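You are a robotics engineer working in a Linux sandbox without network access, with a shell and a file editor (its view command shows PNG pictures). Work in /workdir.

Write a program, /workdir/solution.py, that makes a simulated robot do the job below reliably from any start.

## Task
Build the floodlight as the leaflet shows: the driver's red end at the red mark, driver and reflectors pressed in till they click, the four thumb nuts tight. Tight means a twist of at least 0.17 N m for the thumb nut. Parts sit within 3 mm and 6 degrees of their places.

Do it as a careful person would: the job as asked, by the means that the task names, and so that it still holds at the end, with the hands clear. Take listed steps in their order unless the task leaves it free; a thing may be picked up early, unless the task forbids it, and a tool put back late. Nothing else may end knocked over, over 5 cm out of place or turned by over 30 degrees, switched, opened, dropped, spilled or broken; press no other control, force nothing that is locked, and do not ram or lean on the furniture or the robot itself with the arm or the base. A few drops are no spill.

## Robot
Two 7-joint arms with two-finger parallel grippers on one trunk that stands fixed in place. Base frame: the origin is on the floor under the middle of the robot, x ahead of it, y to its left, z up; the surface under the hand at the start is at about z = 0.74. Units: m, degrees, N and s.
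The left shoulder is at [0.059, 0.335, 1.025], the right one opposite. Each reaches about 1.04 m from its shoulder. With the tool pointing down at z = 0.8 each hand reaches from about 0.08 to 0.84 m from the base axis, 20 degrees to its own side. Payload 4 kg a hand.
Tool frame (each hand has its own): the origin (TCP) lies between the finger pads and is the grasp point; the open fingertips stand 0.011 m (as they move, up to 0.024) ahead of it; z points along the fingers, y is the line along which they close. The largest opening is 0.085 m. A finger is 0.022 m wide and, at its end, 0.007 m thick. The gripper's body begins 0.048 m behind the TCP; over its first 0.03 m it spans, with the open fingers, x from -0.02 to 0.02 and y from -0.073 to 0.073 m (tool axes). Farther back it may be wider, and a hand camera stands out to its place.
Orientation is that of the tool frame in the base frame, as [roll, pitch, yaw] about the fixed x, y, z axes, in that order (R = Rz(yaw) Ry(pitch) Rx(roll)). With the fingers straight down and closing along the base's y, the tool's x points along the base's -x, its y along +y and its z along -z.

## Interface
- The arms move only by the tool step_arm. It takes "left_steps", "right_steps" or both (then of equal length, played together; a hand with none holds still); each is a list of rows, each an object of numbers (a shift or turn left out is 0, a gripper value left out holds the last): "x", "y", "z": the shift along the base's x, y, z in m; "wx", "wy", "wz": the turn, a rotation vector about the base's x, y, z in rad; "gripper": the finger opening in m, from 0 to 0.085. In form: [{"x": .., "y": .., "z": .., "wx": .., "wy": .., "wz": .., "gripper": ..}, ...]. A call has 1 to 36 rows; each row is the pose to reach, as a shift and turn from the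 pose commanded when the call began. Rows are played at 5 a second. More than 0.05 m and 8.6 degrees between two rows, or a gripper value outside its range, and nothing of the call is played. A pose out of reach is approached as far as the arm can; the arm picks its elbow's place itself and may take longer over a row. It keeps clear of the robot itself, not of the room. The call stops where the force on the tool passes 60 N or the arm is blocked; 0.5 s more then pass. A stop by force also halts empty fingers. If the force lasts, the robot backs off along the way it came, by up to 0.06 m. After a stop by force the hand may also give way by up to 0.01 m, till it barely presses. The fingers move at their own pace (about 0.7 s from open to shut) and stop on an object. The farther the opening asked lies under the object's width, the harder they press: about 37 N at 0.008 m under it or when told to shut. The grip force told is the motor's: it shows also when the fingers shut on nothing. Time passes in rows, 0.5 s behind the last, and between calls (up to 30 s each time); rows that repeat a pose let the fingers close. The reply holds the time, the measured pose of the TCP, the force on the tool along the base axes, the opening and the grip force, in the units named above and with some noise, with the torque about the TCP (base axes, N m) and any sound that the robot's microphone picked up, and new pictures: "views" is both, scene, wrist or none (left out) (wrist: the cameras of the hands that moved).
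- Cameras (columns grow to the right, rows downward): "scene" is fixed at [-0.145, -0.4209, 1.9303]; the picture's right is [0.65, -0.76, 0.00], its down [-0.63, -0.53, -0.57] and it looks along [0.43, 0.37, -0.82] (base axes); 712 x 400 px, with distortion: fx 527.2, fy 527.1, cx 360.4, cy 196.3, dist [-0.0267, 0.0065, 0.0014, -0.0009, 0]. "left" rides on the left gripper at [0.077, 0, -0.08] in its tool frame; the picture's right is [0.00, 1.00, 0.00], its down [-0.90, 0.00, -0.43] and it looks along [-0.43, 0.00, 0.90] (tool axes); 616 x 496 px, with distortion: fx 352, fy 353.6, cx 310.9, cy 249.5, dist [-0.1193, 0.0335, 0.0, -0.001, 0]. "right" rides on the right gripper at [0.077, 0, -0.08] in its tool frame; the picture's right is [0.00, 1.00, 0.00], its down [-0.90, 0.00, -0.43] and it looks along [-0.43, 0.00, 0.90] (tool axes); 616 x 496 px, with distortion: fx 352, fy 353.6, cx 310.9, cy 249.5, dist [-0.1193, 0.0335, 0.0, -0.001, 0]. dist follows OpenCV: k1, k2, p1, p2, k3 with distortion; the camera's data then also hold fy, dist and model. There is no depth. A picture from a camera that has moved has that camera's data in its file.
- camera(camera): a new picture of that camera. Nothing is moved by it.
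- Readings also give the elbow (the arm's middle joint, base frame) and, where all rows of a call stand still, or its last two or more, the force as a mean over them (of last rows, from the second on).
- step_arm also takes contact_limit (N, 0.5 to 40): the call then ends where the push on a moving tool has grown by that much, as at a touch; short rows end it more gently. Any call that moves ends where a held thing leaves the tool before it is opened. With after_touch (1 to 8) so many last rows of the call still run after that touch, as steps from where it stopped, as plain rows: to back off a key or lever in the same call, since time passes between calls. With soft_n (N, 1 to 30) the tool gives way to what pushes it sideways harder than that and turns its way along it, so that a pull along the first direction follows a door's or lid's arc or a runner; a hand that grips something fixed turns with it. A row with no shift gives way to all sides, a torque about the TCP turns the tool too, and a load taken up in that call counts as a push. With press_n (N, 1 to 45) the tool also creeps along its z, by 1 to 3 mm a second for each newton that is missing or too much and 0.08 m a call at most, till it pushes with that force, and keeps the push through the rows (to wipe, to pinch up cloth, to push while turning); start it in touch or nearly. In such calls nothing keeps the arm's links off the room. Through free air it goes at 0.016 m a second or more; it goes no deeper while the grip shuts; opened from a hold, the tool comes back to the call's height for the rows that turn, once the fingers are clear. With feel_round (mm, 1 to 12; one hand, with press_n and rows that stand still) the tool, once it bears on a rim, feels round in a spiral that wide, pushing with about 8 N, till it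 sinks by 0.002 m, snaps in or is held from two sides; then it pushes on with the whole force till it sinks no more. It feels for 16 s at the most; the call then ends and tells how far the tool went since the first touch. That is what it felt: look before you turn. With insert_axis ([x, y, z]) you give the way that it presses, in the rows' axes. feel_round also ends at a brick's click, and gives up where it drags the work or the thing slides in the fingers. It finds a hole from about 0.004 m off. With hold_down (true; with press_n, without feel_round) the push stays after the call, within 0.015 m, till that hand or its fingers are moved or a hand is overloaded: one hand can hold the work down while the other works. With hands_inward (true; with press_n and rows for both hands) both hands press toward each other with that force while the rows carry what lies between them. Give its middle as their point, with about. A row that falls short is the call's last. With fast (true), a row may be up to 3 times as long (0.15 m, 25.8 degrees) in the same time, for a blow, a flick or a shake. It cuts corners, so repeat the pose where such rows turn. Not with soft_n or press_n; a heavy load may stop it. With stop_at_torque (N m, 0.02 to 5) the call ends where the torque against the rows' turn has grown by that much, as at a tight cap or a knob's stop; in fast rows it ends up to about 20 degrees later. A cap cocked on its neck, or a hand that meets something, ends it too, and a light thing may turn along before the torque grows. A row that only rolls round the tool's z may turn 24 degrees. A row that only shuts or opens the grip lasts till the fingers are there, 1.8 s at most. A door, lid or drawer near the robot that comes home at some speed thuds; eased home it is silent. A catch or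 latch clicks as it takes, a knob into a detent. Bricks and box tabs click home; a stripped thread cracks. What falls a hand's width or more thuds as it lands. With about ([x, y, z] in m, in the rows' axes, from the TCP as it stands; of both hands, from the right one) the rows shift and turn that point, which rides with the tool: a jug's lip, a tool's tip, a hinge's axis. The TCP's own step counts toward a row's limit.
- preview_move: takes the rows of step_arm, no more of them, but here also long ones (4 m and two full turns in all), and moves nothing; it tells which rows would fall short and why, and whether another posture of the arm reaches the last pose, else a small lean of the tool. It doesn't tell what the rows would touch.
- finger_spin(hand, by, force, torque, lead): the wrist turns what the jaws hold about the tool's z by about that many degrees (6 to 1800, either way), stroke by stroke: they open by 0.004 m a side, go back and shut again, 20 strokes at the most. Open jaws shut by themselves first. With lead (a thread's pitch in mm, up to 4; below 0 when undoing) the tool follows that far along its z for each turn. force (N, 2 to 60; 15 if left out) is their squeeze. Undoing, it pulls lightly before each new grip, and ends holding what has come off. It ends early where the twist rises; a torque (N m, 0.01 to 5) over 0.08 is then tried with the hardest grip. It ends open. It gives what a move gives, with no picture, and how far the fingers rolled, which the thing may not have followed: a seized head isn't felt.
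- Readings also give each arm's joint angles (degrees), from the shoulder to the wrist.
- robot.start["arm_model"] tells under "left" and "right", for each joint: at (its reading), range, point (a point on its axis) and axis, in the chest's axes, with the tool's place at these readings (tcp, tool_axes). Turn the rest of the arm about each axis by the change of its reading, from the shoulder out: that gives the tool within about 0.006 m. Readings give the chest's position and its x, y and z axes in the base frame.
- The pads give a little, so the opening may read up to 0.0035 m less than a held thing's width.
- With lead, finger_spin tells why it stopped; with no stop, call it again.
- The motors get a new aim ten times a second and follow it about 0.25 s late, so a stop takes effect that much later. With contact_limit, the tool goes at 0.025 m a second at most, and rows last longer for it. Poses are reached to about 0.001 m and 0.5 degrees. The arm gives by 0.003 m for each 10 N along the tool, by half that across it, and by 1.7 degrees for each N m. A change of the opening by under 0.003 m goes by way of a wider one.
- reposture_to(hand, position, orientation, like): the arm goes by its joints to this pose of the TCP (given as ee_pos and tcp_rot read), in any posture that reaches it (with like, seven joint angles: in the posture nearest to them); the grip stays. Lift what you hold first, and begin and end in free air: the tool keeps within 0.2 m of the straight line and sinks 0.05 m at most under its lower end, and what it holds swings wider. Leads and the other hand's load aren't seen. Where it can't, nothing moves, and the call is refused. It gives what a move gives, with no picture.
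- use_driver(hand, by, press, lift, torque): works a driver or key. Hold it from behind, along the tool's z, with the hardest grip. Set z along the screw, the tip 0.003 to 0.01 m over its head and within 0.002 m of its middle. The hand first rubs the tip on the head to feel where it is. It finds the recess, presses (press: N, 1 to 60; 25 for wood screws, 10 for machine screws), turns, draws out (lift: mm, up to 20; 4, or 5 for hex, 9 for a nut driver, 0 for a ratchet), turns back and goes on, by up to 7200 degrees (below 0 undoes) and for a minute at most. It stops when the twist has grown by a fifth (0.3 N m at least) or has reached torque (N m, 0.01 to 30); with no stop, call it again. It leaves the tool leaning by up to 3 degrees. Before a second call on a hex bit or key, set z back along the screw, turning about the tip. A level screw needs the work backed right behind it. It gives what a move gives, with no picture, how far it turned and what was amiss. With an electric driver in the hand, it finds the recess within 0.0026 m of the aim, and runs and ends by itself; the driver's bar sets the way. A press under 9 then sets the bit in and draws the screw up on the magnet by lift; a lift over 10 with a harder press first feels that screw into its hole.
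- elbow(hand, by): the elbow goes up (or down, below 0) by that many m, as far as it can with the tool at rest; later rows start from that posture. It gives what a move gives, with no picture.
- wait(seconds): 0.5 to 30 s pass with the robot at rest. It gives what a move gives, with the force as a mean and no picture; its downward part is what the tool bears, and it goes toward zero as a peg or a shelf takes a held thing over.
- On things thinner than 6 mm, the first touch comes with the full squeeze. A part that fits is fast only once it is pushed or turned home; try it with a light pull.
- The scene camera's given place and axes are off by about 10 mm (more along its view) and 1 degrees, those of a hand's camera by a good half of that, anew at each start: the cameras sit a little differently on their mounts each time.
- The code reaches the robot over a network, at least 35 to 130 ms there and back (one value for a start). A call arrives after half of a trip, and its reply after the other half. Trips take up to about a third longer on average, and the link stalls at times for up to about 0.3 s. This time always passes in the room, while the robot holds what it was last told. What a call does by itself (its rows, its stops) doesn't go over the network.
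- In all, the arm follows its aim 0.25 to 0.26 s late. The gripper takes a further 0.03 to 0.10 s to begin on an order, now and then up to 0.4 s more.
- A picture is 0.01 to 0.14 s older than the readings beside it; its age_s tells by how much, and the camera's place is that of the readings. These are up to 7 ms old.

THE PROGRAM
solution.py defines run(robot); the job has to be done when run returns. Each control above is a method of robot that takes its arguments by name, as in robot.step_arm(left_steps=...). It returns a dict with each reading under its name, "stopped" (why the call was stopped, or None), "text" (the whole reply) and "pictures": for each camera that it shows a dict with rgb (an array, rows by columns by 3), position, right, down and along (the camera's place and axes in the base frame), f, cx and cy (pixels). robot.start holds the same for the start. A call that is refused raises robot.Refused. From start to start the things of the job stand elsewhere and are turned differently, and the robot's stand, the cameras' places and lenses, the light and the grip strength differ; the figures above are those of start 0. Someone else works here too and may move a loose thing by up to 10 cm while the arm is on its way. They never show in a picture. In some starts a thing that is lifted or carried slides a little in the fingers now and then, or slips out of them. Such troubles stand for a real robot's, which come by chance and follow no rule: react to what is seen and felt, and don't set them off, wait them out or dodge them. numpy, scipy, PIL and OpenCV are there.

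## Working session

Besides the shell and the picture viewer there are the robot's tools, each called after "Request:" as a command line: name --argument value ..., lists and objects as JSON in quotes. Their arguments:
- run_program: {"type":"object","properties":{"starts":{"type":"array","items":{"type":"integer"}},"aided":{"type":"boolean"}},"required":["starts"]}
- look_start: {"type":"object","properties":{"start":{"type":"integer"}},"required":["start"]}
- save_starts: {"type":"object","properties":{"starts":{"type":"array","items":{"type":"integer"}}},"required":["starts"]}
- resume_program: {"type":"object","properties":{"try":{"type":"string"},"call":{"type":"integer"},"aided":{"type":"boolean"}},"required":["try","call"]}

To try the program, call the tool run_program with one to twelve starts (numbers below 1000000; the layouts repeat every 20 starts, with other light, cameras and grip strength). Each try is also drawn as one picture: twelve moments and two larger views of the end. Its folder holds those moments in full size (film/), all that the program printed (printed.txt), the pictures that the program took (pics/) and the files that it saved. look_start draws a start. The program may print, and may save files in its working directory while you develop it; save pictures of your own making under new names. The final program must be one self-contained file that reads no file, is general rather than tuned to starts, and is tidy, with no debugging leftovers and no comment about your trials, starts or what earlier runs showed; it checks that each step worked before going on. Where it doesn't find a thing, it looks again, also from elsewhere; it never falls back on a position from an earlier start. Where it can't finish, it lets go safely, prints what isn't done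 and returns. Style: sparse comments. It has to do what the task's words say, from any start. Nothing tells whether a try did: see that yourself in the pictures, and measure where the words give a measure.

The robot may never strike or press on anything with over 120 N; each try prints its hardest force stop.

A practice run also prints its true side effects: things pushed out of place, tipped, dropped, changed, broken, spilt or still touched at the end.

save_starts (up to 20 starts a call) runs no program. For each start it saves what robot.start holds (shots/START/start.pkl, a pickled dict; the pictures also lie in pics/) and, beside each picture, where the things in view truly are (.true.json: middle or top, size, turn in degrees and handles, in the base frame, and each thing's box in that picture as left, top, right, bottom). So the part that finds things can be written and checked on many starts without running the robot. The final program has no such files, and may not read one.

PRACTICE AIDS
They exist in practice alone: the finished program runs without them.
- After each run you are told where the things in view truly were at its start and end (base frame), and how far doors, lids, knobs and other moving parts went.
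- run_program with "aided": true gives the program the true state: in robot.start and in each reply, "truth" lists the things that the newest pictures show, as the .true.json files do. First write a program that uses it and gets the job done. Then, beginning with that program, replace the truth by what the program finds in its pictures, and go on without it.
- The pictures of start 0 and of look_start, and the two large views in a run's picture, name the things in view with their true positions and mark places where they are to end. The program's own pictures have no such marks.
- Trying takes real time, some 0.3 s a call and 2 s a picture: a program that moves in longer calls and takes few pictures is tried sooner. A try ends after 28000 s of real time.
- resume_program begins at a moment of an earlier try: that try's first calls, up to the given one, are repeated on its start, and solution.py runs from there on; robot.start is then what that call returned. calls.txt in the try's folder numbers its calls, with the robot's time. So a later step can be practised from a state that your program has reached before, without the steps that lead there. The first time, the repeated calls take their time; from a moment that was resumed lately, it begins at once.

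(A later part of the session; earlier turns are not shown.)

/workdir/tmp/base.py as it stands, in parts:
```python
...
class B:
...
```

View /workdir/tmp/a.png

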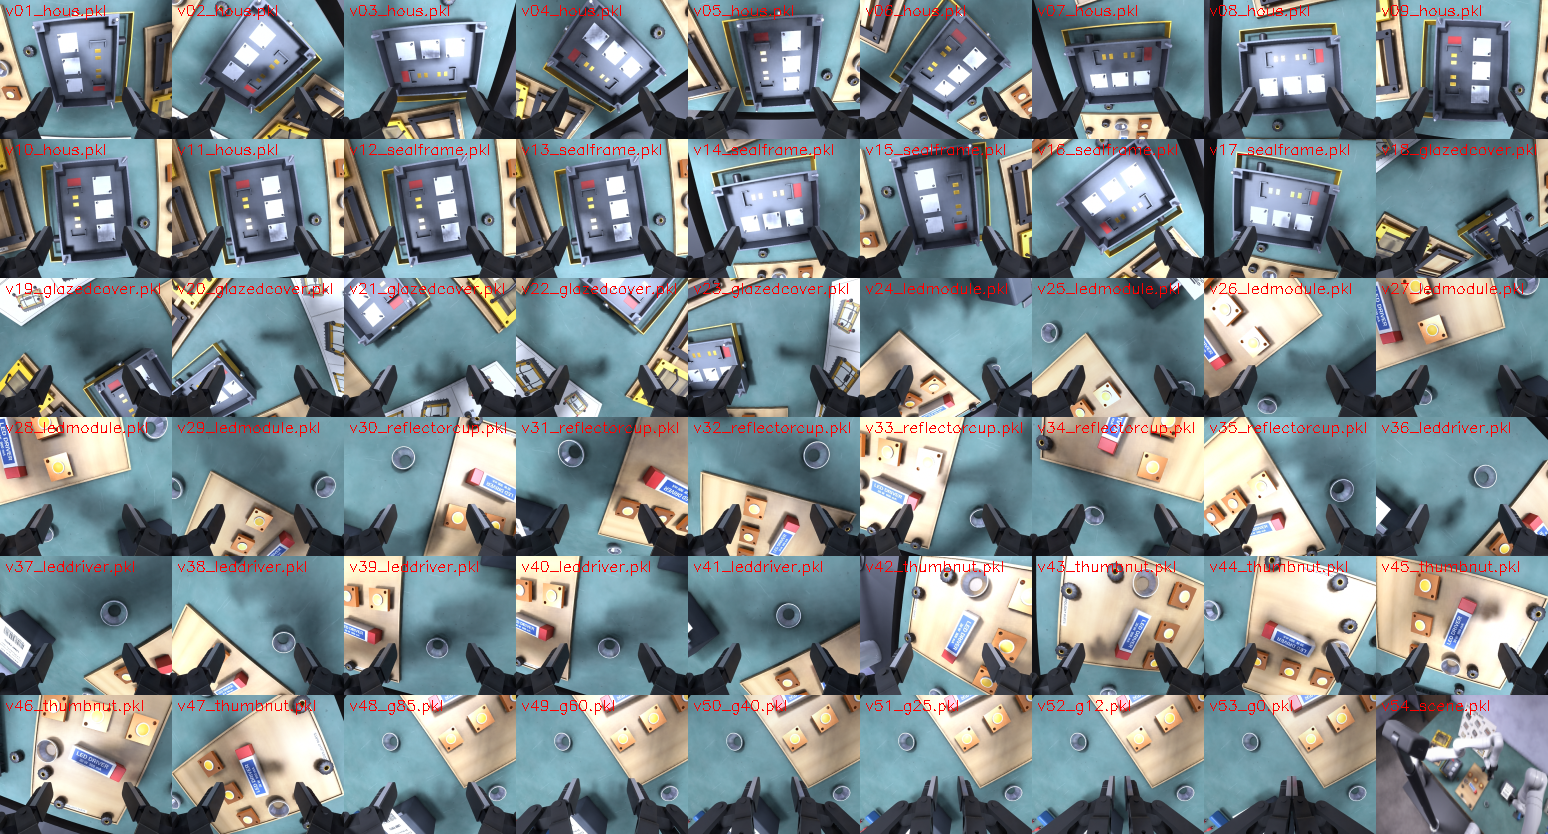

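```bash
cd /workdir; cat > tmp/ba.py <<'E'
import pickle,glob,cv2,numpy as np
from scipy.spatial.transform import Rotation as Rot
from scipy.optimize import least_squares
V=[pickle.load(open(f,'rb')) for f in sorted(glob.glob('runs/003_start0/v*pkl'))[:47]+sorted(glob.glob('runs/002_start0/v*pkl'))[:18]]
sift=cv2.SIFT_create(1500,contrastThreshold=0.02,enable_precise_upscale=True)
mask=np.full((496,616),255,np.uint8); mask[300:,:200]=0; mask[300:,425:]=0
for v in V:
    v['kp'],v['de']=sift.detectAndCompute(cv2.cvtColor(v['rgb'],cv2.COLOR_RGB2GRAY),mask); v['uv']=np.array([k.pt for k in v['kp']])
    v['R']=Rot.from_matrix(np.c_[v['right'],v['down'],v['along']]).as_matrix()
    Rt=Rot.from_euler('xyz',v['read']['left_tcp_rot'],degrees=True).as_matrix()
    v['nom']=np.r_[Rt.T@(v['position']-v['read']['left_ee_pos']),(Rt.T@v['R'])[:,2],(Rt.T@v['R'])[:,0]]
print(np.median([v['nom'] for v in V],0).round(5),np.std([v['nom'] for v in V],0).round(5))
Rs=np.array([v['R'] for v in V]);Ps=np.array([v['position'] for v in V])
def rays(x,i,uv):
    K=np.array([[352+x[6],0,310.9+x[8]],[0,353.6+x[7],249.5+x[9]],[0,0,1]]); d=V[0]['dist']+np.r_[x[10:12],0,0,0]
    n=cv2.undistortPointsIter(uv.reshape(-1,1,2),K,d,None,None,(3,20,1e-9))[:,0]; r=np.c_[n,np.ones(len(n))]; r/=np.linalg.norm(r,axis=1)[:,None]
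    r=r@Rot.from_rotvec(x[3:6]*1e-3).as_matrix().T
    return Ps[i]+Rs[i]@(x[:3]*1e-3),np.einsum('nij,nj->ni',Rs[i],r)
M=[];bf=cv2.BFMatcher()
for i in range(len(V)):
  for j in range(i):
    if np.linalg.norm(Ps[i]-Ps[j])<0.03: continue
    for a,b in bf.knnMatch(V[i]['de'],V[j]['de'],k=2):
        if a.distance<0.65*b.distance: M.append((i,j,*V[i]['uv'][a.queryIdx],*V[j]['uv'][a.trainIdx]))
M=np.array(M);print(len(M))
def res(x,M,full=False):
    o1,r1=rays(x,M[:,0].astype(int),M[:,2:4].copy());o2,r2=rays(x,M[:,1].astype(int),M[:,4:6].copy())
    n=np.cross(r1,r2);nn=np.linalg.norm(n,axis=1);t=np.sum(np.cross(o2-o1,r2)*n,1)/nn**2
    e=np.sum((o2-o1)*n,1)/nn/np.abs(t)*352
    return (e,o1+r1*t[:,None],t) if full else e
x=np.zeros(12)
for th,n in ((25,6),(6,6),(2,6),(2,12),(1.5,12)):
    e,P,t=res(x,M,True);k=(abs(e)<th)&(P[:,2]>.7)&(P[:,2]<1.0)&(t>.1)
    s=least_squares(lambda y:res(np.r_[y,np.zeros(12-n)],M[k]),x[:n],loss='cauchy',f_scale=th/4);x=np.r_[s.x,np.zeros(12-n)]
    print(k.sum(),x.round(3),np.median(abs(s.fun)))
    if n==6: np.save('tmp/he6.npy',x)
print(np.sqrt(np.diag(np.linalg.inv(s.jac.T@s.jac))).round(3)*.4)
h,b=np.histogram(P[k,2],np.arange(.735,.81,.001));print([(round(a,3),int(c)) for a,c in zip(b.tolist(),h) if c>60])
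E
time python3 tmp/ba.py
```

```text
[ 7.7010e-02  1.3000e-04 -7.9930e-02 -4.3031e-01 -6.5000e-04  9.0268e-01
 -1.8900e-03  1.0000e+00 -1.9000e-04] [0.0004  0.00043 0.00021 0.00082 0.00087 0.00039 0.0007  0.      0.00084]
23448
8986 [-0.664  2.027 -1.626 -6.274  1.089  0.012  0.     0.     0.     0.
  0.     0.   ] 0.39928516264902464
8406 [-0.589  2.057 -1.508 -6.127  0.918  0.021  0.     0.     0.     0.
  0.     0.   ] 0.3542483210572974
7865 [-0.521  2.061 -1.478 -6.139  0.661  0.048  0.     0.     0.     0.
  0.     0.   ] 0.32448845950327543
7866 [-6.660e-01  2.112e+00 -1.398e+00 -7.165e+00 -7.610e-01 -5.200e-02
 -2.180e-01 -8.000e-02 -8.060e-01  4.370e-01  0.000e+00 -1.000e-03] 0.3153959544693974
7669 [-6.510e-01  2.117e+00 -1.379e+00 -7.182e+00 -8.470e-01 -3.600e-02
 -2.370e-01 -1.110e-01 -8.170e-01  4.460e-01  0.000e+00 -1.000e-03] 0.3045581310700936
[0.0244 0.0252 0.0756 0.2692 0.166  0.0528 0.138  0.1348 0.0792 0.1152
 0.0008 0.0004]
[(0.739, 113), (0.74, 116), (0.754, 89), (0.755, 115), (0.756, 84), (0.757, 124), (0.758, 154), (0.759, 119), (0.76, 78), (0.761, 86), (0.762, 64), (0.768, 112), (0.769, 560), (0.77, 1290), (0.771, 180), (0.772, 111), (0.773, 124), (0.774, 78), (0.783, 100), (0.784, 134), (0.785, 117), (0.786, 129), (0.787, 98), (0.788, 105), (0.789, 85), (0.8, 95)]
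real	0m11.363s
user	0m17.881s
sys	0m0.966s
```

```bash
cd /workdir; cat > tmp/geo.py <<'E'
import pickle,glob,cv2,numpy as np
from scipy.spatial.transform import Rotation as Rot
x=np.load('/workdir/tmp/he6.npy')
def load(f):
    v=pickle.load(open(f,'rb')); R=Rot.from_matrix(np.c_[v['right'],v['down'],v['along']]).as_matrix()
    v['p']=v['position']+R@x[:3]*1e-3; v['R']=R@Rot.from_rotvec(x[3:6]*1e-3).as_matrix(); return v
def proj(v,P):
    c=(P-v['p'])@v['R']; a=c[...,0]/c[...,2]; b=c[...,1]/c[...,2]; r=a*a+b*b; k1,k2,p1,p2,k3=v['dist']; s=1+k1*r+k2*r*r
    return np.stack([v['f']*(a*s+2*p1*a*b+p2*(r+2*a*a))+v['cx'],v['fy']*(b*s+p1*(r+2*b*b)+2*p2*a*b)+v['cy']],-1)
def ortho(v,c,yaw,z,w,h,res):
    X,Y=np.meshgrid(np.arange(-w,w+1e-9,res),np.arange(h,-h-1e-9,-res)); P=np.stack([X,Y,0*X+z],-1)@Rot.from_euler('z',yaw,degrees=True).as_matrix().T+[c[0],c[1],0]
    uv=proj(v,P).astype(np.float32); im=cv2.remap(v['rgb'].astype(np.float32),uv,None,cv2.INTER_CUBIC,borderValue=(np.nan,)*3)
    im[(uv[...,1]>305)&(abs(uv[...,0]-311)>110)]=np.nan
    return im
def grid(im,w,h,res,step=0.01):
    im=np.nan_to_num(im).clip(0,255).astype(np.uint8)[:,:,::-1].copy()
    for a in np.arange(-20,21)*step:
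        for b in np.arange(-20,21)*step: cv2.drawMarker(im,(int(round((a+w)/res)),int(round((h-b)/res))),(0,255,0) if a*b else (0,0,255),0,3)
    return im
A=sorted(glob.glob('/workdir/runs/003_start0/v*pkl'));B=sorted(glob.glob('/workdir/runs/002_start0/v*pkl'))
def sweep(V,c,yaw,off,w,zs):
    cc=np.array(c)+Rot.from_euler('z',yaw,degrees=True).apply([*off,0])[:2]; out=[]
    for z in zs:
        S=np.array([ortho(v,cc,yaw,z,w,w,0.0003).mean(2).ravel() for v in V]); S=S[~np.isnan(S).any(1)]
        S=(S-S.mean(1)[:,None])/S.std(1)[:,None]; out.append(S.mean(0).var())
    return round(float(zs[np.argmax(out)]),4),round(float(max(out)),2)
E
cat > tmp/g1.py <<'E'
from geo import *
V=[load(f) for f in A[:17]+B[10:15]]
c=np.array([0.363,0.185])+Rot.from_euler('z',4,degrees=True).apply([0,-0.014,0])[:2]
for n,off,w,z in (('pad',(0.025,-0.025),0.012,.755),('contact',(0.02,0.035),0.012,.755),('red',(0.06,0.035),0.012,.755),('rim',(0.075,0.05),0.006,.785),('rim',(-0.075,-0.05),0.006,.785)):
    print(n,sweep(V,c,4,off,w,np.arange(z-.008,z+.008,.0002)))
ims=[grid(np.nanmedian([ortho(v,c,4,z,.11,.085,.0002) for v in V],0),.11,.085,.0002) for z in (.755,.785)]
cv2.imwrite('a.png',ims[0]);cv2.imwrite('b.png',ims[1])
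E
cd tmp; python3 g1.py
```

```text
pad (0.758, 0.94)
contact (0.7572, 0.43)
red (0.763, 0.41)
rim (0.7854, 0.65)
rim (0.7852, 0.68)
```

View /workdir/tmp/a.png

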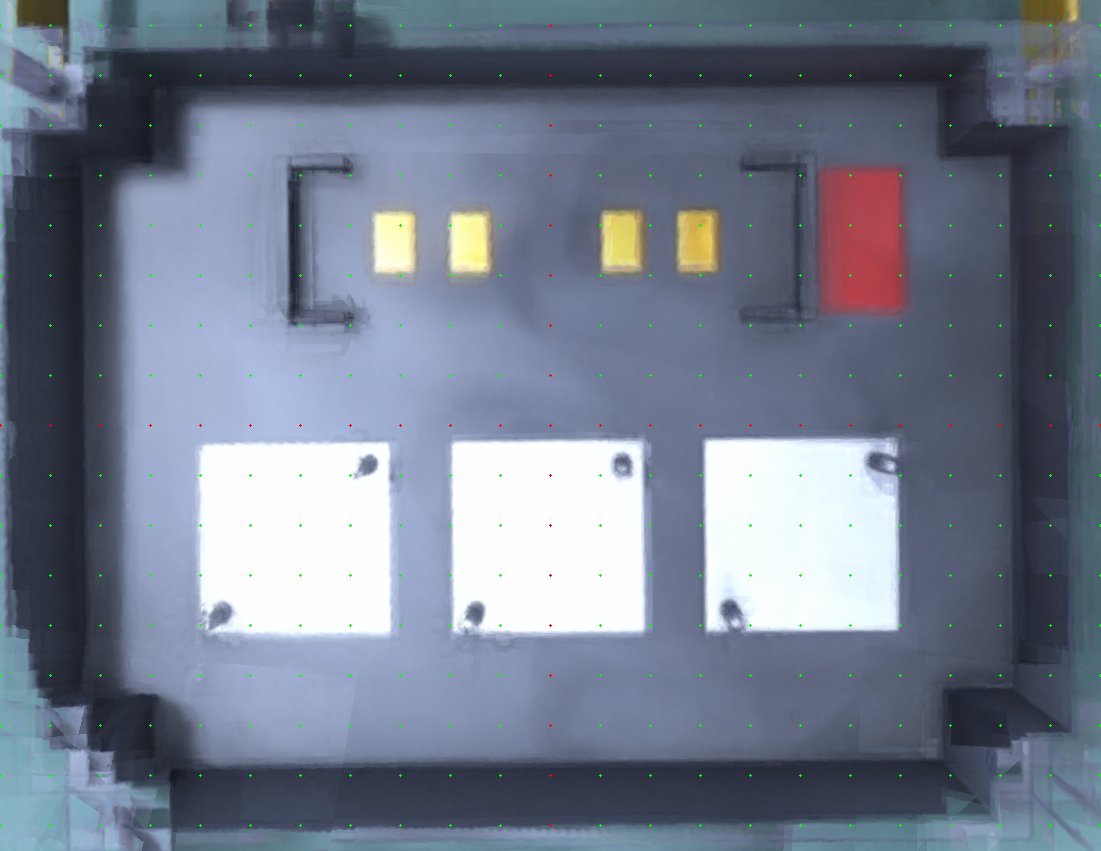

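View /workdir/tmp/b.png

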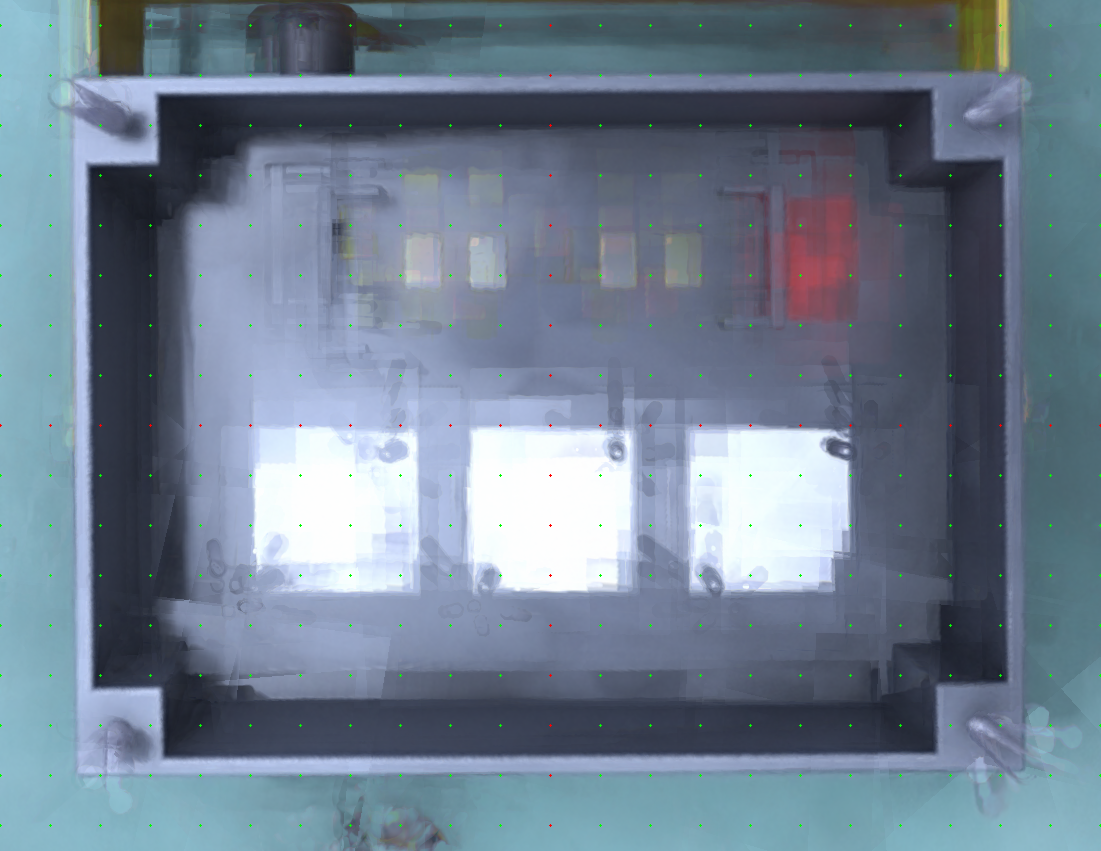

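```bash
cd /workdir
mkdir -p src; cat > tmp/base2.py <<'E'
import numpy as np, pickle
from scipy.spatial.transform import Rotation as Rot
def rpy(a): return Rot.from_euler('xyz',a,degrees=True).as_matrix()
def Rz(a): return Rot.from_euler('z',a,degrees=True).as_matrix()
def Ry(a): return Rot.from_euler('y',a,degrees=True).as_matrix()
DOWN=np.diag([-1.,1,-1])
CAM=np.array([0.077,0,-0.08]); ALONG=np.array([-0.4305,0,0.9026])
def wrap(a): return (a+180)%360-180
class B:
    def __init__(s,robot): s.r=robot; s.last=robot.start; s.n=0
    def go(s,h,p,yaw=0,pitch=0,g=None):
        sg=1 if h=='left' else -1
        p0=np.array(s.last[h+'_ee_pos']); R0=rpy(s.last[h+'_tcp_rot']); p=np.array(p)
        az=lambda q:np.degrees(np.arctan2(q[1]-.33*sg,q[0]-.06))
        y0=np.degrees(np.arctan2(-R0[0,1],R0[1,1])); c=az(p0)+sg*(180-s.last[h+'_joint angles'][6]); y0=c+wrap(y0-c)
        c=az(p)+sg*160; y1=c+wrap(yaw-c)
        t0=Rot.from_matrix(Rz(-y0)@R0@DOWN).as_rotvec(); t1=np.radians([0,-pitch,0])
        n=int(max(1,np.ceil(np.linalg.norm(p-p0)/.04),np.ceil(np.hypot(y1-y0,np.degrees(np.linalg.norm(t1-t0)))/8)))
        P=[(p0+(p-p0)*u,Rz(y0+(y1-y0)*u)@Rot.from_rotvec(t0+(t1-t0)*u).as_matrix()@DOWN) for u in list(np.arange(1,n+1)/n)+[1,1,1]]
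        for k in range(0,len(P),36):
            rows=[dict(zip(('x','y','z','wx','wy','wz'),map(float,np.r_[q-p0,Rot.from_matrix(R@R0.T).as_rotvec()]))) for q,R in P[k:k+36]]
            if g is not None: rows[0]['gripper']=g
            s.last=o=s.r.step_arm(**{h+'_steps':rows}); p0,R0=P[k:k+36][-1]
            if o['stopped'] or 'reach' in o['text']: print(s.n,o['stopped'],[l for l in o['text'].split('\n') if 'reach' in l]); break
    def look(s,h,target,dist,yaw=0,pitch=0,name=None):
        R=Rz(yaw)@Ry(-pitch)@DOWN
        s.go(h,np.array(target)-R@ALONG*dist-R@CAM,yaw,pitch)
        return s.snap(h,name)
    def snap(s,h,name=None):
        o=s.r.camera(camera=h); s.n+=1
        d=dict(o['pictures'][h]); d['truth']=o.get('truth'); d['read']={k:v for k,v in s.last.items() if k not in('pictures','truth')}
        pickle.dump(d,open(f'v{s.n:02d}_{name}.pkl','wb'))
        return o
def find(T,name): return [t for t in T if t['name']==name]
E
cat tmp/base2.py > solution.py; cat >> solution.py <<'E'
def run(robot):
    b=B(robot); T=robot.start['truth']
    b.go('right',[0.35,-0.55,1.05])
    for n,d in (('glazed cover',0.2),('seal frame',0.2),('led module',0.15),('reflector cup',0.15),('led driver',0.15),('thumb nut',0.17)):
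        for yaw,pit in ((0,-20),(0,0),(60,0),(120,0),(180,0),(240,0),(180,25),(90,25)):
            if n=='glazed cover' and pit>0: continue
            b.look('left',find(T,n)[2 if n=='thumb nut' else 0]['centre'],d+(0.03 if pit>0 else 0),yaw,pit,n.replace(' ',''))
E
```

```text
(no output)
```

Request:
run_program --starts '[0]' --aided true

```text
start 0: the program ran to its end; ended at 155 s after 94 calls; force stops 0; side effects: none; picture: runs/004_start0/film.png
truly, at the start (base frame, m): floodlight housing middle [0.363, 0.185, 0.772], turned 4.0 degrees; led module middle [0.445, -0.021, 0.759], turned -90.0 degrees; led module middle [0.444, -0.093, 0.759], turned -90.0 degrees; led module middle [0.444, -0.165, 0.759], turned -90.0 degrees; seal frame middle [0.342, 0.429, 0.76], turned -75.0 degrees; glazed cover middle [0.501, 0.471, 0.778], turned -75.0 degrees; led driver middle [0.373, -0.113, 0.758], turned -99.0 degrees; reflector cup middle [0.369, -0.021, 0.755], turned 90.0 degrees; reflector cup middle [0.366, -0.286, 0.749], turned 167.0 degrees; reflector cup middle [0.621, -0.139, 0.749], turned 123.0 degrees; thumb nut middle [0.333, 0.057, 0.748], turned -43.0 degrees; thumb nut middle [0.32, -0.018, 0.754], turned -164.0 degrees; thumb nut middle [0.259, -0.061, 0.754], turned 18.0 degrees; thumb nut middle [0.253, -0.171, 0.754], turned 68.0 degrees; address label middle [0.545, -0.395, 0.815], turned -90.0 degrees; label feeder middle [0.571, -0.395, 0.777], turned -90.0 degrees
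truly, at the end (base frame, m): floodlight housing middle [0.363, 0.185, 0.772], turned 4.0 degrees; led module middle [0.445, -0.021, 0.759], turned -90.0 degrees; led module middle [0.444, -0.093, 0.759], turned -90.0 degrees; led module middle [0.444, -0.165, 0.759], turned -90.0 degrees; seal frame middle [0.342, 0.429, 0.76], turned -75.0 degrees; glazed cover middle [0.501, 0.471, 0.778], turned -75.0 degrees; led driver middle [0.373, -0.113, 0.758], turned -99.0 degrees; reflector cup middle [0.369, -0.021, 0.755], turned 90.0 degrees; reflector cup middle [0.366, -0.286, 0.749], turned 167.0 degrees; reflector cup middle [0.621, -0.139, 0.749], turned 123.0 degrees; thumb nut middle [0.333, 0.057, 0.748], turned -43.0 degrees; thumb nut middle [0.32, -0.018, 0.754], turned -164.0 degrees; thumb nut middle [0.259, -0.061, 0.754], turned 18.0 degrees; thumb nut middle [0.253, -0.171, 0.754], turned 68.0 degrees; floodlight parts board middle [0.404, -0.093, 0.747], turned -90.0 degrees; address label middle [0.545, -0.395, 0.815], turned -90.0 degrees
```

```bash
cd /workdir/tmp; cat > g2.py <<'E'
from geo import *
C=sorted(glob.glob('/workdir/runs/004_start0/v*pkl'))
rows=[]
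for n,c,w in (('ledmodule',(0.445,-0.021,0.759),.034),('reflectorcup',(0.369,-0.021,0.755),.03),('thumbnut',(0.259,-0.061,0.754),.02),('leddriver',(0.373,-0.113,0.758),.06)):
    F=[f for f in C if n in f]; r=[]
    for k in (0,3,6,7):
        v=load(F[k]); u=proj(v,np.array(c)); s=w*352/np.linalg.norm(v['p']-c)/170
        r.append(cv2.warpAffine(v['rgb'],np.array([[s,0,u[0]-170*s],[0,s,u[1]-150*s]]),(340,300),flags=cv2.INTER_CUBIC|cv2.WARP_INVERSE_MAP)[::-1,::-1,::-1])
    rows.append(np.hstack(r))
cv2.imwrite('a.png',np.vstack(rows))
V=[load(f) for f in C if 'cover' in f]; W=[load(f) for f in C if 'seal' in f]
f=lambda V,c,z:grid(np.nanmedian([ortho(v,c,-75,z,.1,.075,.0003) for v in V],0),.1,.075,.0003)
H=[load(f) for f in A[:17]+B[10:15]]; c=np.array([0.363,0.185])+Rot.from_euler('z',4,degrees=True).apply([-0.0003,-0.0137,0])[:2]
g=lambda z:grid(np.nanmedian([ortho(v,c,4.3,z,.1,.075,.0003) for v in H],0),.1,.075,.0003)
cv2.imwrite('b.png',np.vstack([np.hstack([f(V,(.501,.471),.764),f(V,(.501,.471),.799)]),np.hstack([f(W,(.342,.429),.763),g(.766)])]))
E
python3 g2.py 2>/dev/null
```

```text
(no output)
```

View /workdir/tmp/a.png

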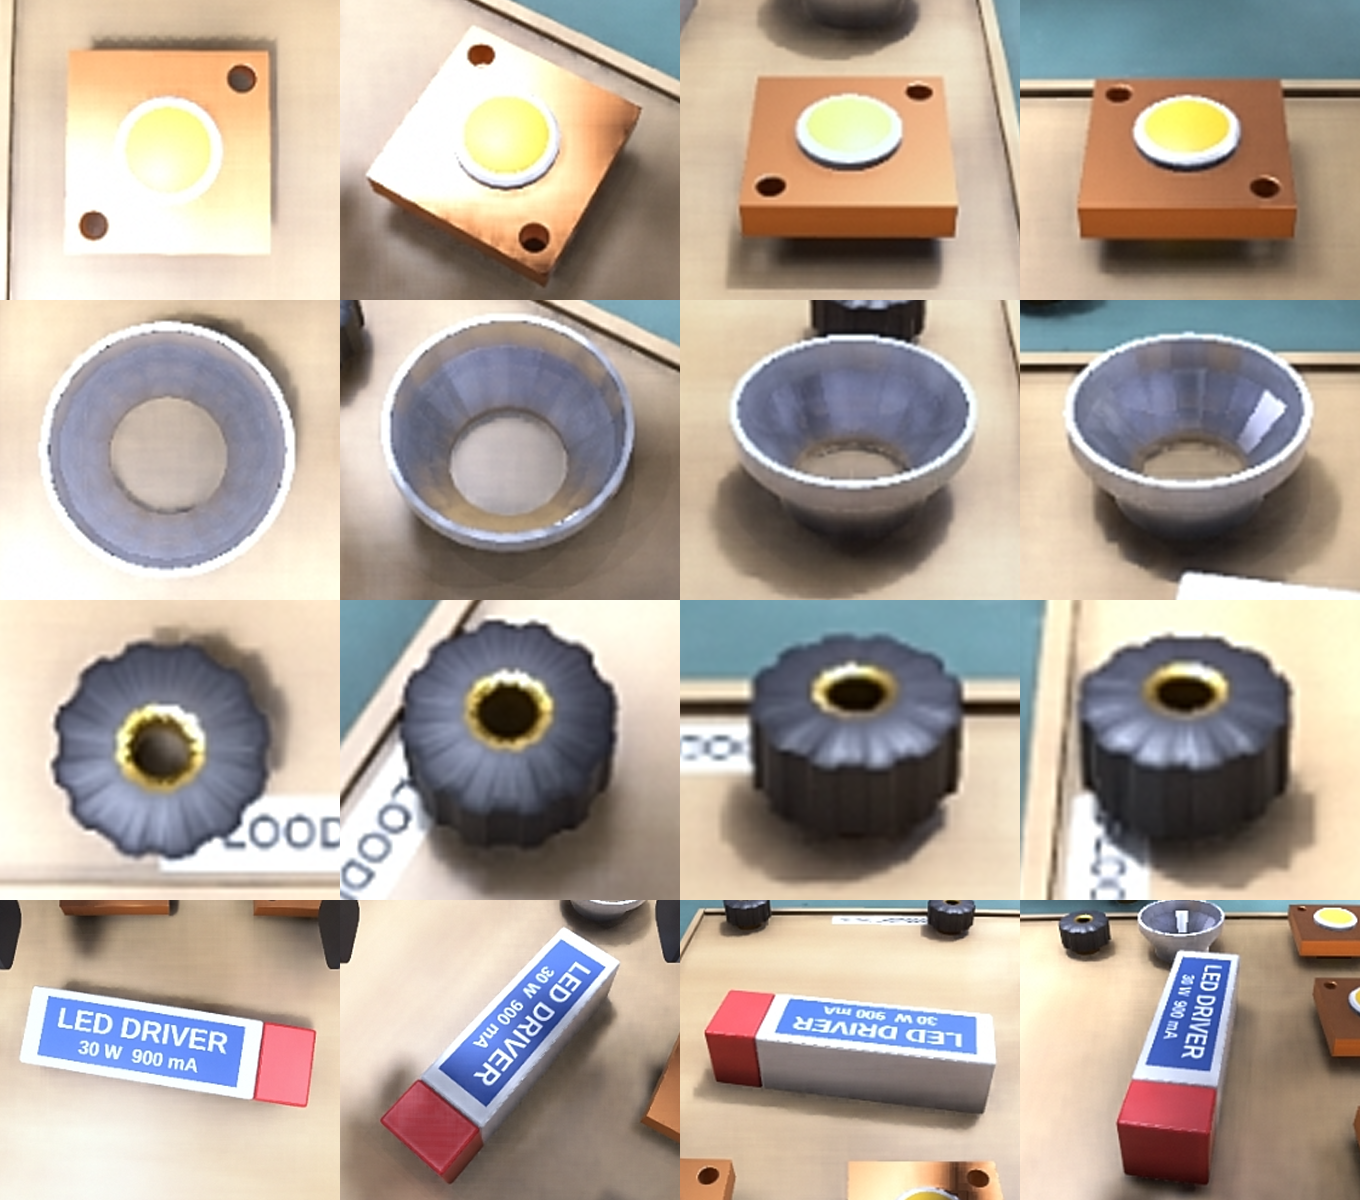

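View /workdir/tmp/b.png

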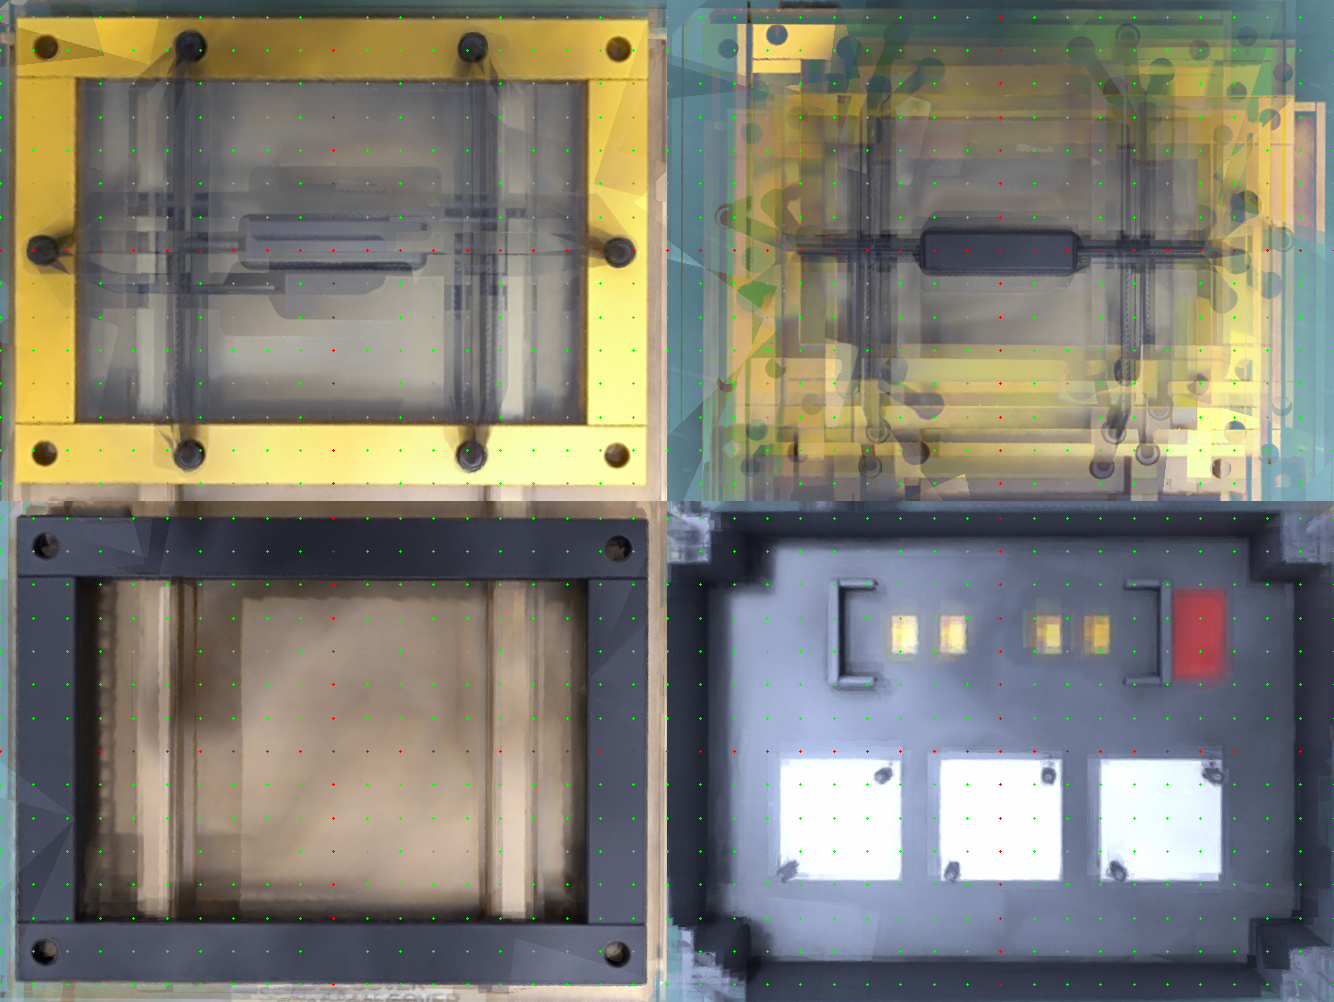

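```bash
cd /workdir; cat > src/a_geometry.py <<'E'
"""Builds the floodlight: driver, LED modules, reflectors, seal, cover, thumb nuts.

Things are located by fitting their edges to the hand cameras' pictures.
Poses are 4x4 matrices; lengths are in m, except in the shape drawings (mm).
"""
import itertools

import cv2
import numpy as np
from scipy import ndimage
from scipy.spatial.transform import Rotation

MM = 1e-3
TABLE = 0.74
DOWN = np.diag([-1.0, 1.0, -1.0, 1.0])
inv, norm = np.linalg.inv, np.linalg.norm


# ---------------------------------------------------------------- geometry

def pose(xyz=(0, 0, 0), rotvec=(0, 0, 0)):
    T = np.eye(4)
    T[:3, :3] = Rotation.from_rotvec(rotvec).as_matrix()
    T[:3, 3] = xyz
    return T


def at(x=0.0, y=0.0, z=0.0, yaw=0.0):
    return pose((x, y, z), (0, 0, np.radians(yaw)))


def apply(T, points):
    return np.asarray(points) @ T[:3, :3].T + T[:3, 3]


def rotvec(T):
    return Rotation.from_matrix(T[:3, :3]).as_rotvec()


def twist(T):
    return np.r_[T[:3, 3], rotvec(T)]


def yaw_of(T):
    return np.degrees(np.arctan2(-T[0, 1], T[1, 1]))


def tilt_of(T):
    return np.degrees(np.arccos(np.clip(T[2, 2], -1, 1)))


def level(T):
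    return at(*T[:3, 3], yaw_of(T))


def wrap(angle, period=360.0):
    return (angle + period / 2) % period - period / 2


def apart(A, B):
    return norm(A[:2, 3] - B[:2, 3])


def unit(v):
    return v / np.maximum(norm(v, axis=-1, keepdims=True), 1e-12)


def blocked(eye, points, boxes, slack=1.5 * MM):
    """Tells for each point whether one of the boxes lies between it and the eye."""
    if not len(boxes):
        return np.zeros(len(points), bool)
    way = unit(eye - points)[:, None] + 1e-9
    a, b = (boxes[:, 0] - points[:, None]) / way, (boxes[:, 1] - points[:, None]) / way
    enter, leave = np.minimum(a, b).max(2), np.maximum(a, b).min(2)
    return ((leave > np.maximum(enter, slack)) & (enter < norm(eye - points, axis=1)[:, None])).any(1)


E
cat > src/b_shapes.py <<'E'
# ---------------------------------------------------------------- shapes (mm)

# An edge's tone weighs R, G, B so that the sum rises toward the inside of its outline.
ANY, LIGHT, DARK = (0, 0, 0), (0.58, 0.58, 0.58), (-0.58, -0.58, -0.58)
RED, BLUE, YELLOW = (1, -0.6, -0.4), (-1, -0.3, 0.6), (0.6, 0.5, -1)
NOT_YELLOW = tuple(-v for v in YELLOW)


def edge(points, tangents, tone, bulge=0.0, ridge=False):
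    rest = np.tile([*tone, bulge * MM, ridge], (len(points), 1))
    return np.c_[points * MM, np.broadcast_to(tangents, points.shape), rest]


def line(a, b, tone=ANY, step=3.0, bulge=0.0):
    a, b = np.array(a, float), np.array(b, float)
    length = norm(b - a)
    s = np.linspace(1.5, length - 1.5, max(2, round(length / step)))
    return edge(a + np.outer(s, unit(b - a)), unit(b - a), tone, bulge)


def outline(corners, z, tone=ANY, step=3.0):
    return np.vstack([line((*a, z), (*b, z), tone, step) for a, b in zip(corners, corners[1:] + corners[:1])])


def rect(x, y, z, w, h, tone=ANY, step=3.0):
    return outline([(x + i * w / 2, y + j * h / 2) for i, j in ((-1, -1), (1, -1), (1, 1), (-1, 1))], z, tone, step)


def ring(x, y, z, r, tone=ANY, count=24, ridge=False):
    a = np.arange(count) * 2 * np.pi / count
    c, s = np.cos(a), np.sin(a)
    return edge(np.c_[x + r * c, y + r * s, z + 0 * a], np.c_[-s, c, 0 * a], tone, ridge=ridge)


def rod(a, b, r, tone=ANY, step=1.5):
    return np.vstack([line(a, b, tone, step, r), line(b, a, tone, step, r)])


def box(x, y, w, h, z0, z1):
    return [(x - w / 2, y - h / 2, z0), (x + w / 2, y + h / 2, z1)]


class Shape:
    """Visible edges and sight-blocking boxes; the origin is the middle of the underside."""

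    def __init__(self, name, size, edges, boxes, turns):
        self.name, self.size, self.turns = name, np.array(size) * MM, turns
        self.edges, self.boxes = np.vstack(edges), np.array(boxes, float).reshape(-1, 2, 3) * MM
        self.radius = norm(self.size[:2]) / 2 if turns else self.size[0] / 2


CORNERS = ((1, 1), (-1, -1), (-1, 1), (1, -1))
STUDS = [(86 * i, 61 * j) for i, j in CORNERS]
PADS = [(x, -22) for x in (-50, 0, 50)]
FLOOR, RIM, STUD_TOP, CRADLE_Y = 17.0, 45.0, 63.5, 36.0


def frame_boxes(height):
    return ([box(0, 61 * s, 190, 18, 0, height) for s in (-1, 1)]
            + [box(86 * s, 0, 18, 140, 0, height) for s in (-1, 1)])


def round_boxes(d, z0, z1):
    return [box(0, 0, d * a, d * b, z0, z1) for a, b in ((1, 0.4), (0.87, 0.68), (0.68, 0.87), (0.4, 1))]


HOUSING = Shape(
    'housing', (190, 140, RIM),
    [rect(0, 0, RIM, 190, 140, step=4),
     outline([(91.5, -52.5), (91.5, 52.5), (77.5, 52.5), (77.5, 66.5), (-77.5, 66.5), (-77.5, 52.5), (-91.5, 52.5),
              (-91.5, -52.5), (-77.5, -52.5), (-77.5, -66.5), (77.5, -66.5), (77.5, -52.5)], RIM, DARK, 4),
     rect(61.5, CRADLE_Y, FLOOR, 16, 29, RED, 2),
     *[rect(x, y, FLOOR + 0.3, 38, 38, LIGHT) for x, y in PADS],
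     *[rect(x, CRADLE_Y, FLOOR + 0.3, 8, 12) for x in (-30, -15, 15, 30)],
     *[rod((x, y, RIM + 4), (x, y, STUD_TOP), 3) for x, y in STUDS]],
    [*[box(0, 68.25 * s, 190, 3.5, 0, RIM) for s in (-1, 1)],
     *[box(93.25 * s, 0, 3.5, 140, 0, RIM) for s in (-1, 1)],
     *[box(86.25 * i, 61.25 * j, 17.5, 17.5, 0, RIM) for i, j in CORNERS],
     *[box(50 * s, CRADLE_Y, 4, 32, FLOOR, FLOOR + 10) for s in (-1, 1)]], 1)
DRIVER = Shape(
    'driver', (96, 26, 24),
    [rect(-8, 0, 24, 68, 21, BLUE), rect(40, 0, 24, 16, 26, RED, 2),
     line((-48, -13, 24), (32, -13, 24)), line((32, 13, 24), (-48, 13, 24)), line((-48, 13, 24), (-48, -13, 24))],
    [box(0, 0, 96, 26, 0, 24)], 1)
MODULE = Shape(
    'LED module', (40, 40, 8),
    [rect(0, 0, 8, 40, 40), ring(0, 0, 10.5, 8.7, YELLOW, 32),
     *[ring(14.5 * s, 14.5 * s, 8, 2.8, DARK, 14) for s in (-1, 1)]],
    [box(0, 0, 40, 40, 0, 8)], 2)
CUP = Shape(
    'reflector', (42, 42, 19),
    [ring(0, 0, 19, 20.4, LIGHT, 72, ridge=True), ring(0, 0, 0, 10.8, count=24)],
    [], 0)
NUT = Shape(
    'thumb nut', (25, 25, 16),
    [ring(0, 0, 16, 5.2, YELLOW), ring(0, 0, 16, 3.2, DARK, 16), ring(0, 0, 15, 12, count=36)],
    [], 0)
SEAL = Shape(
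    'seal frame', (190, 140, 5),
    [rect(0, 0, 5, 190, 140, step=4), rect(0, 0, 5, 154, 104, step=4),
     *[ring(x, y, 5, 3.6, count=14) for x, y in STUDS]],
    frame_boxes(5), 2)
COVER = Shape(
    'cover', (190, 140, 6),
    [rect(0, 0, 6, 190, 140, step=4), rect(0, 0, 6, 154, 104, step=4),
     *[ring(x, y, 6, 3.6, DARK, 14) for x, y in STUDS], rect(0, 0, 41, 46, 14)],
    frame_boxes(6), 2)


E
cat > src/c_vision.py <<'E'
# ---------------------------------------------------------------- pictures

def finger_boxes(gap):
    g = gap / MM / 2
    tip = fingertip(gap) / MM
    parts = ((g - 1, g + 9, 13, tip - 40, tip + 1), (g, g + 24, 16, tip - 60, tip - 28),
             (max(0, g - 14), 72, 21, -70, tip - 42))
    return np.array([[(-x, min(s * a, s * b), z0), (x, max(s * a, s * b), z1)]
                     for a, b, x, z0, z1 in parts for s in (-1, 1)]) * MM


def fingertip(gap):
    """How far the fingertips stand ahead of the TCP at this opening."""
    return np.interp(gap, (0, 0.025, 0.04, 0.06, 0.085), (0.024, 0.0237, 0.0225, 0.019, 0.011))


def sample(image, uv):
    uv = np.asarray(uv, np.float32)
    out = cv2.remap(image, uv.reshape(len(uv), -1, 2), None, cv2.INTER_LINEAR, borderMode=cv2.BORDER_REPLICATE)
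    return out.reshape(uv.shape[:-1] + image.shape[2:])


class Shot:
    """A hand camera's picture; its pose follows the camera's current mount estimate."""

    def __init__(self, picture, arm):
        self.arm, self.gap = arm, arm.gap
        self.rgb = cv2.GaussianBlur(np.asarray(picture['rgb'], np.float32), (0, 0), 0.6)
        self.focal = np.array([picture['f'], picture.get('fy', picture['f'])])
        self.centre = np.array([picture['cx'], picture['cy']])
        self.dist = np.array(picture.get('dist', np.zeros(5)), float)
        self.given = camera_pose(picture)
        self.tool = self.given @ inv(arm.mount)

    @property
    def pose(self):
        return self.given @ self.arm.mount_error

    def pixels(self, local):
        depth = np.maximum(local[..., 2], 1e-3)
        a, b = np.clip(local[..., 0] / depth, -2, 2), np.clip(local[..., 1] / depth, -2, 2)
        k1, k2, p1, p2, k3 = self.dist
        r = a * a + b * b
        s = 1 + r * (k1 + r * (k2 + r * k3))
        return np.stack([a * s + 2 * p1 * a * b + p2 * (r + 2 * a * a),
                         b * s + p1 * (r + 2 * b * b) + 2 * p2 * a * b], -1) * self.focal + self.centre

    def project(self, points):
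        return self.pixels(apply(inv(self.pose), points))

    def inside(self, uv, margin=4):
        return ((uv > margin) & (uv < np.array(self.rgb.shape[1::-1]) - 1 - margin)).all(-1)


def camera_pose(picture):
    axes = np.column_stack([picture[k] for k in ('right', 'down', 'along')])
    return pose(picture['position'], Rotation.from_matrix(axes).as_rotvec())


E
cat > tmp/dev.py <<'E'
import glob,pickle,types,sys
for _f in sorted(glob.glob('/workdir/src/[a-y]_*.py')): exec(compile(open(_f).read(),_f,'exec'))
class FakeArm:
    def __init__(s,side='left',err=None):
        s.side=side; s.gap=.085; s.mount=np.eye(4); s.mount[:3]=np.c_[[0,1,0],[-.9026,0,-.4305],[-.4305,0,.9026],[.077,0,-.08]]
        s.mount_error=np.eye(4) if err is None else pose(err[:3]*1e-3,err[3:6]*1e-3); s.held=None
def shot(f,arm):
    d=pickle.load(open(f,'rb')); arm.gap=d['read'][arm.side+'_finger_gap']; return Shot(d,arm)
def files(r): return sorted(glob.glob(f'/workdir/runs/{r:03d}_*/v*pkl'))
def bgr(s): return s.rgb.clip(0,255).astype(np.uint8)[:,:,::-1].copy()
def sheet(ims,cols,name='/workdir/tmp/a.png'):
    ims=list(ims)
    while len(ims)%cols: ims.append(ims[0]*0)
    cv2.imwrite(name,np.vstack([np.hstack(ims[k:k+cols]) for k in range(0,len(ims),cols)]))
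np.set_printoptions(suppress=True,linewidth=170,precision=2)
E
cd tmp; cat > g3.py <<'E'
from dev import *
arm=FakeArm('left',np.load('he6.npy')); ims=[]
for f in files(3)[47:53]:
    s=shot(f,arm); im=(255*(bgr(s)/255.)**.5).astype(np.uint8)
    for b in finger_boxes(s.gap):
        uv=s.project(apply(s.tool,np.array(list(itertools.product(*b.T)))))
        cv2.polylines(im,[cv2.convexHull(uv.round().astype(np.int32))],True,(0,0,255))
    ims.append(im[280:])
sheet(ims,2)
E
python3 g3.py
```

```text
(no output)
```

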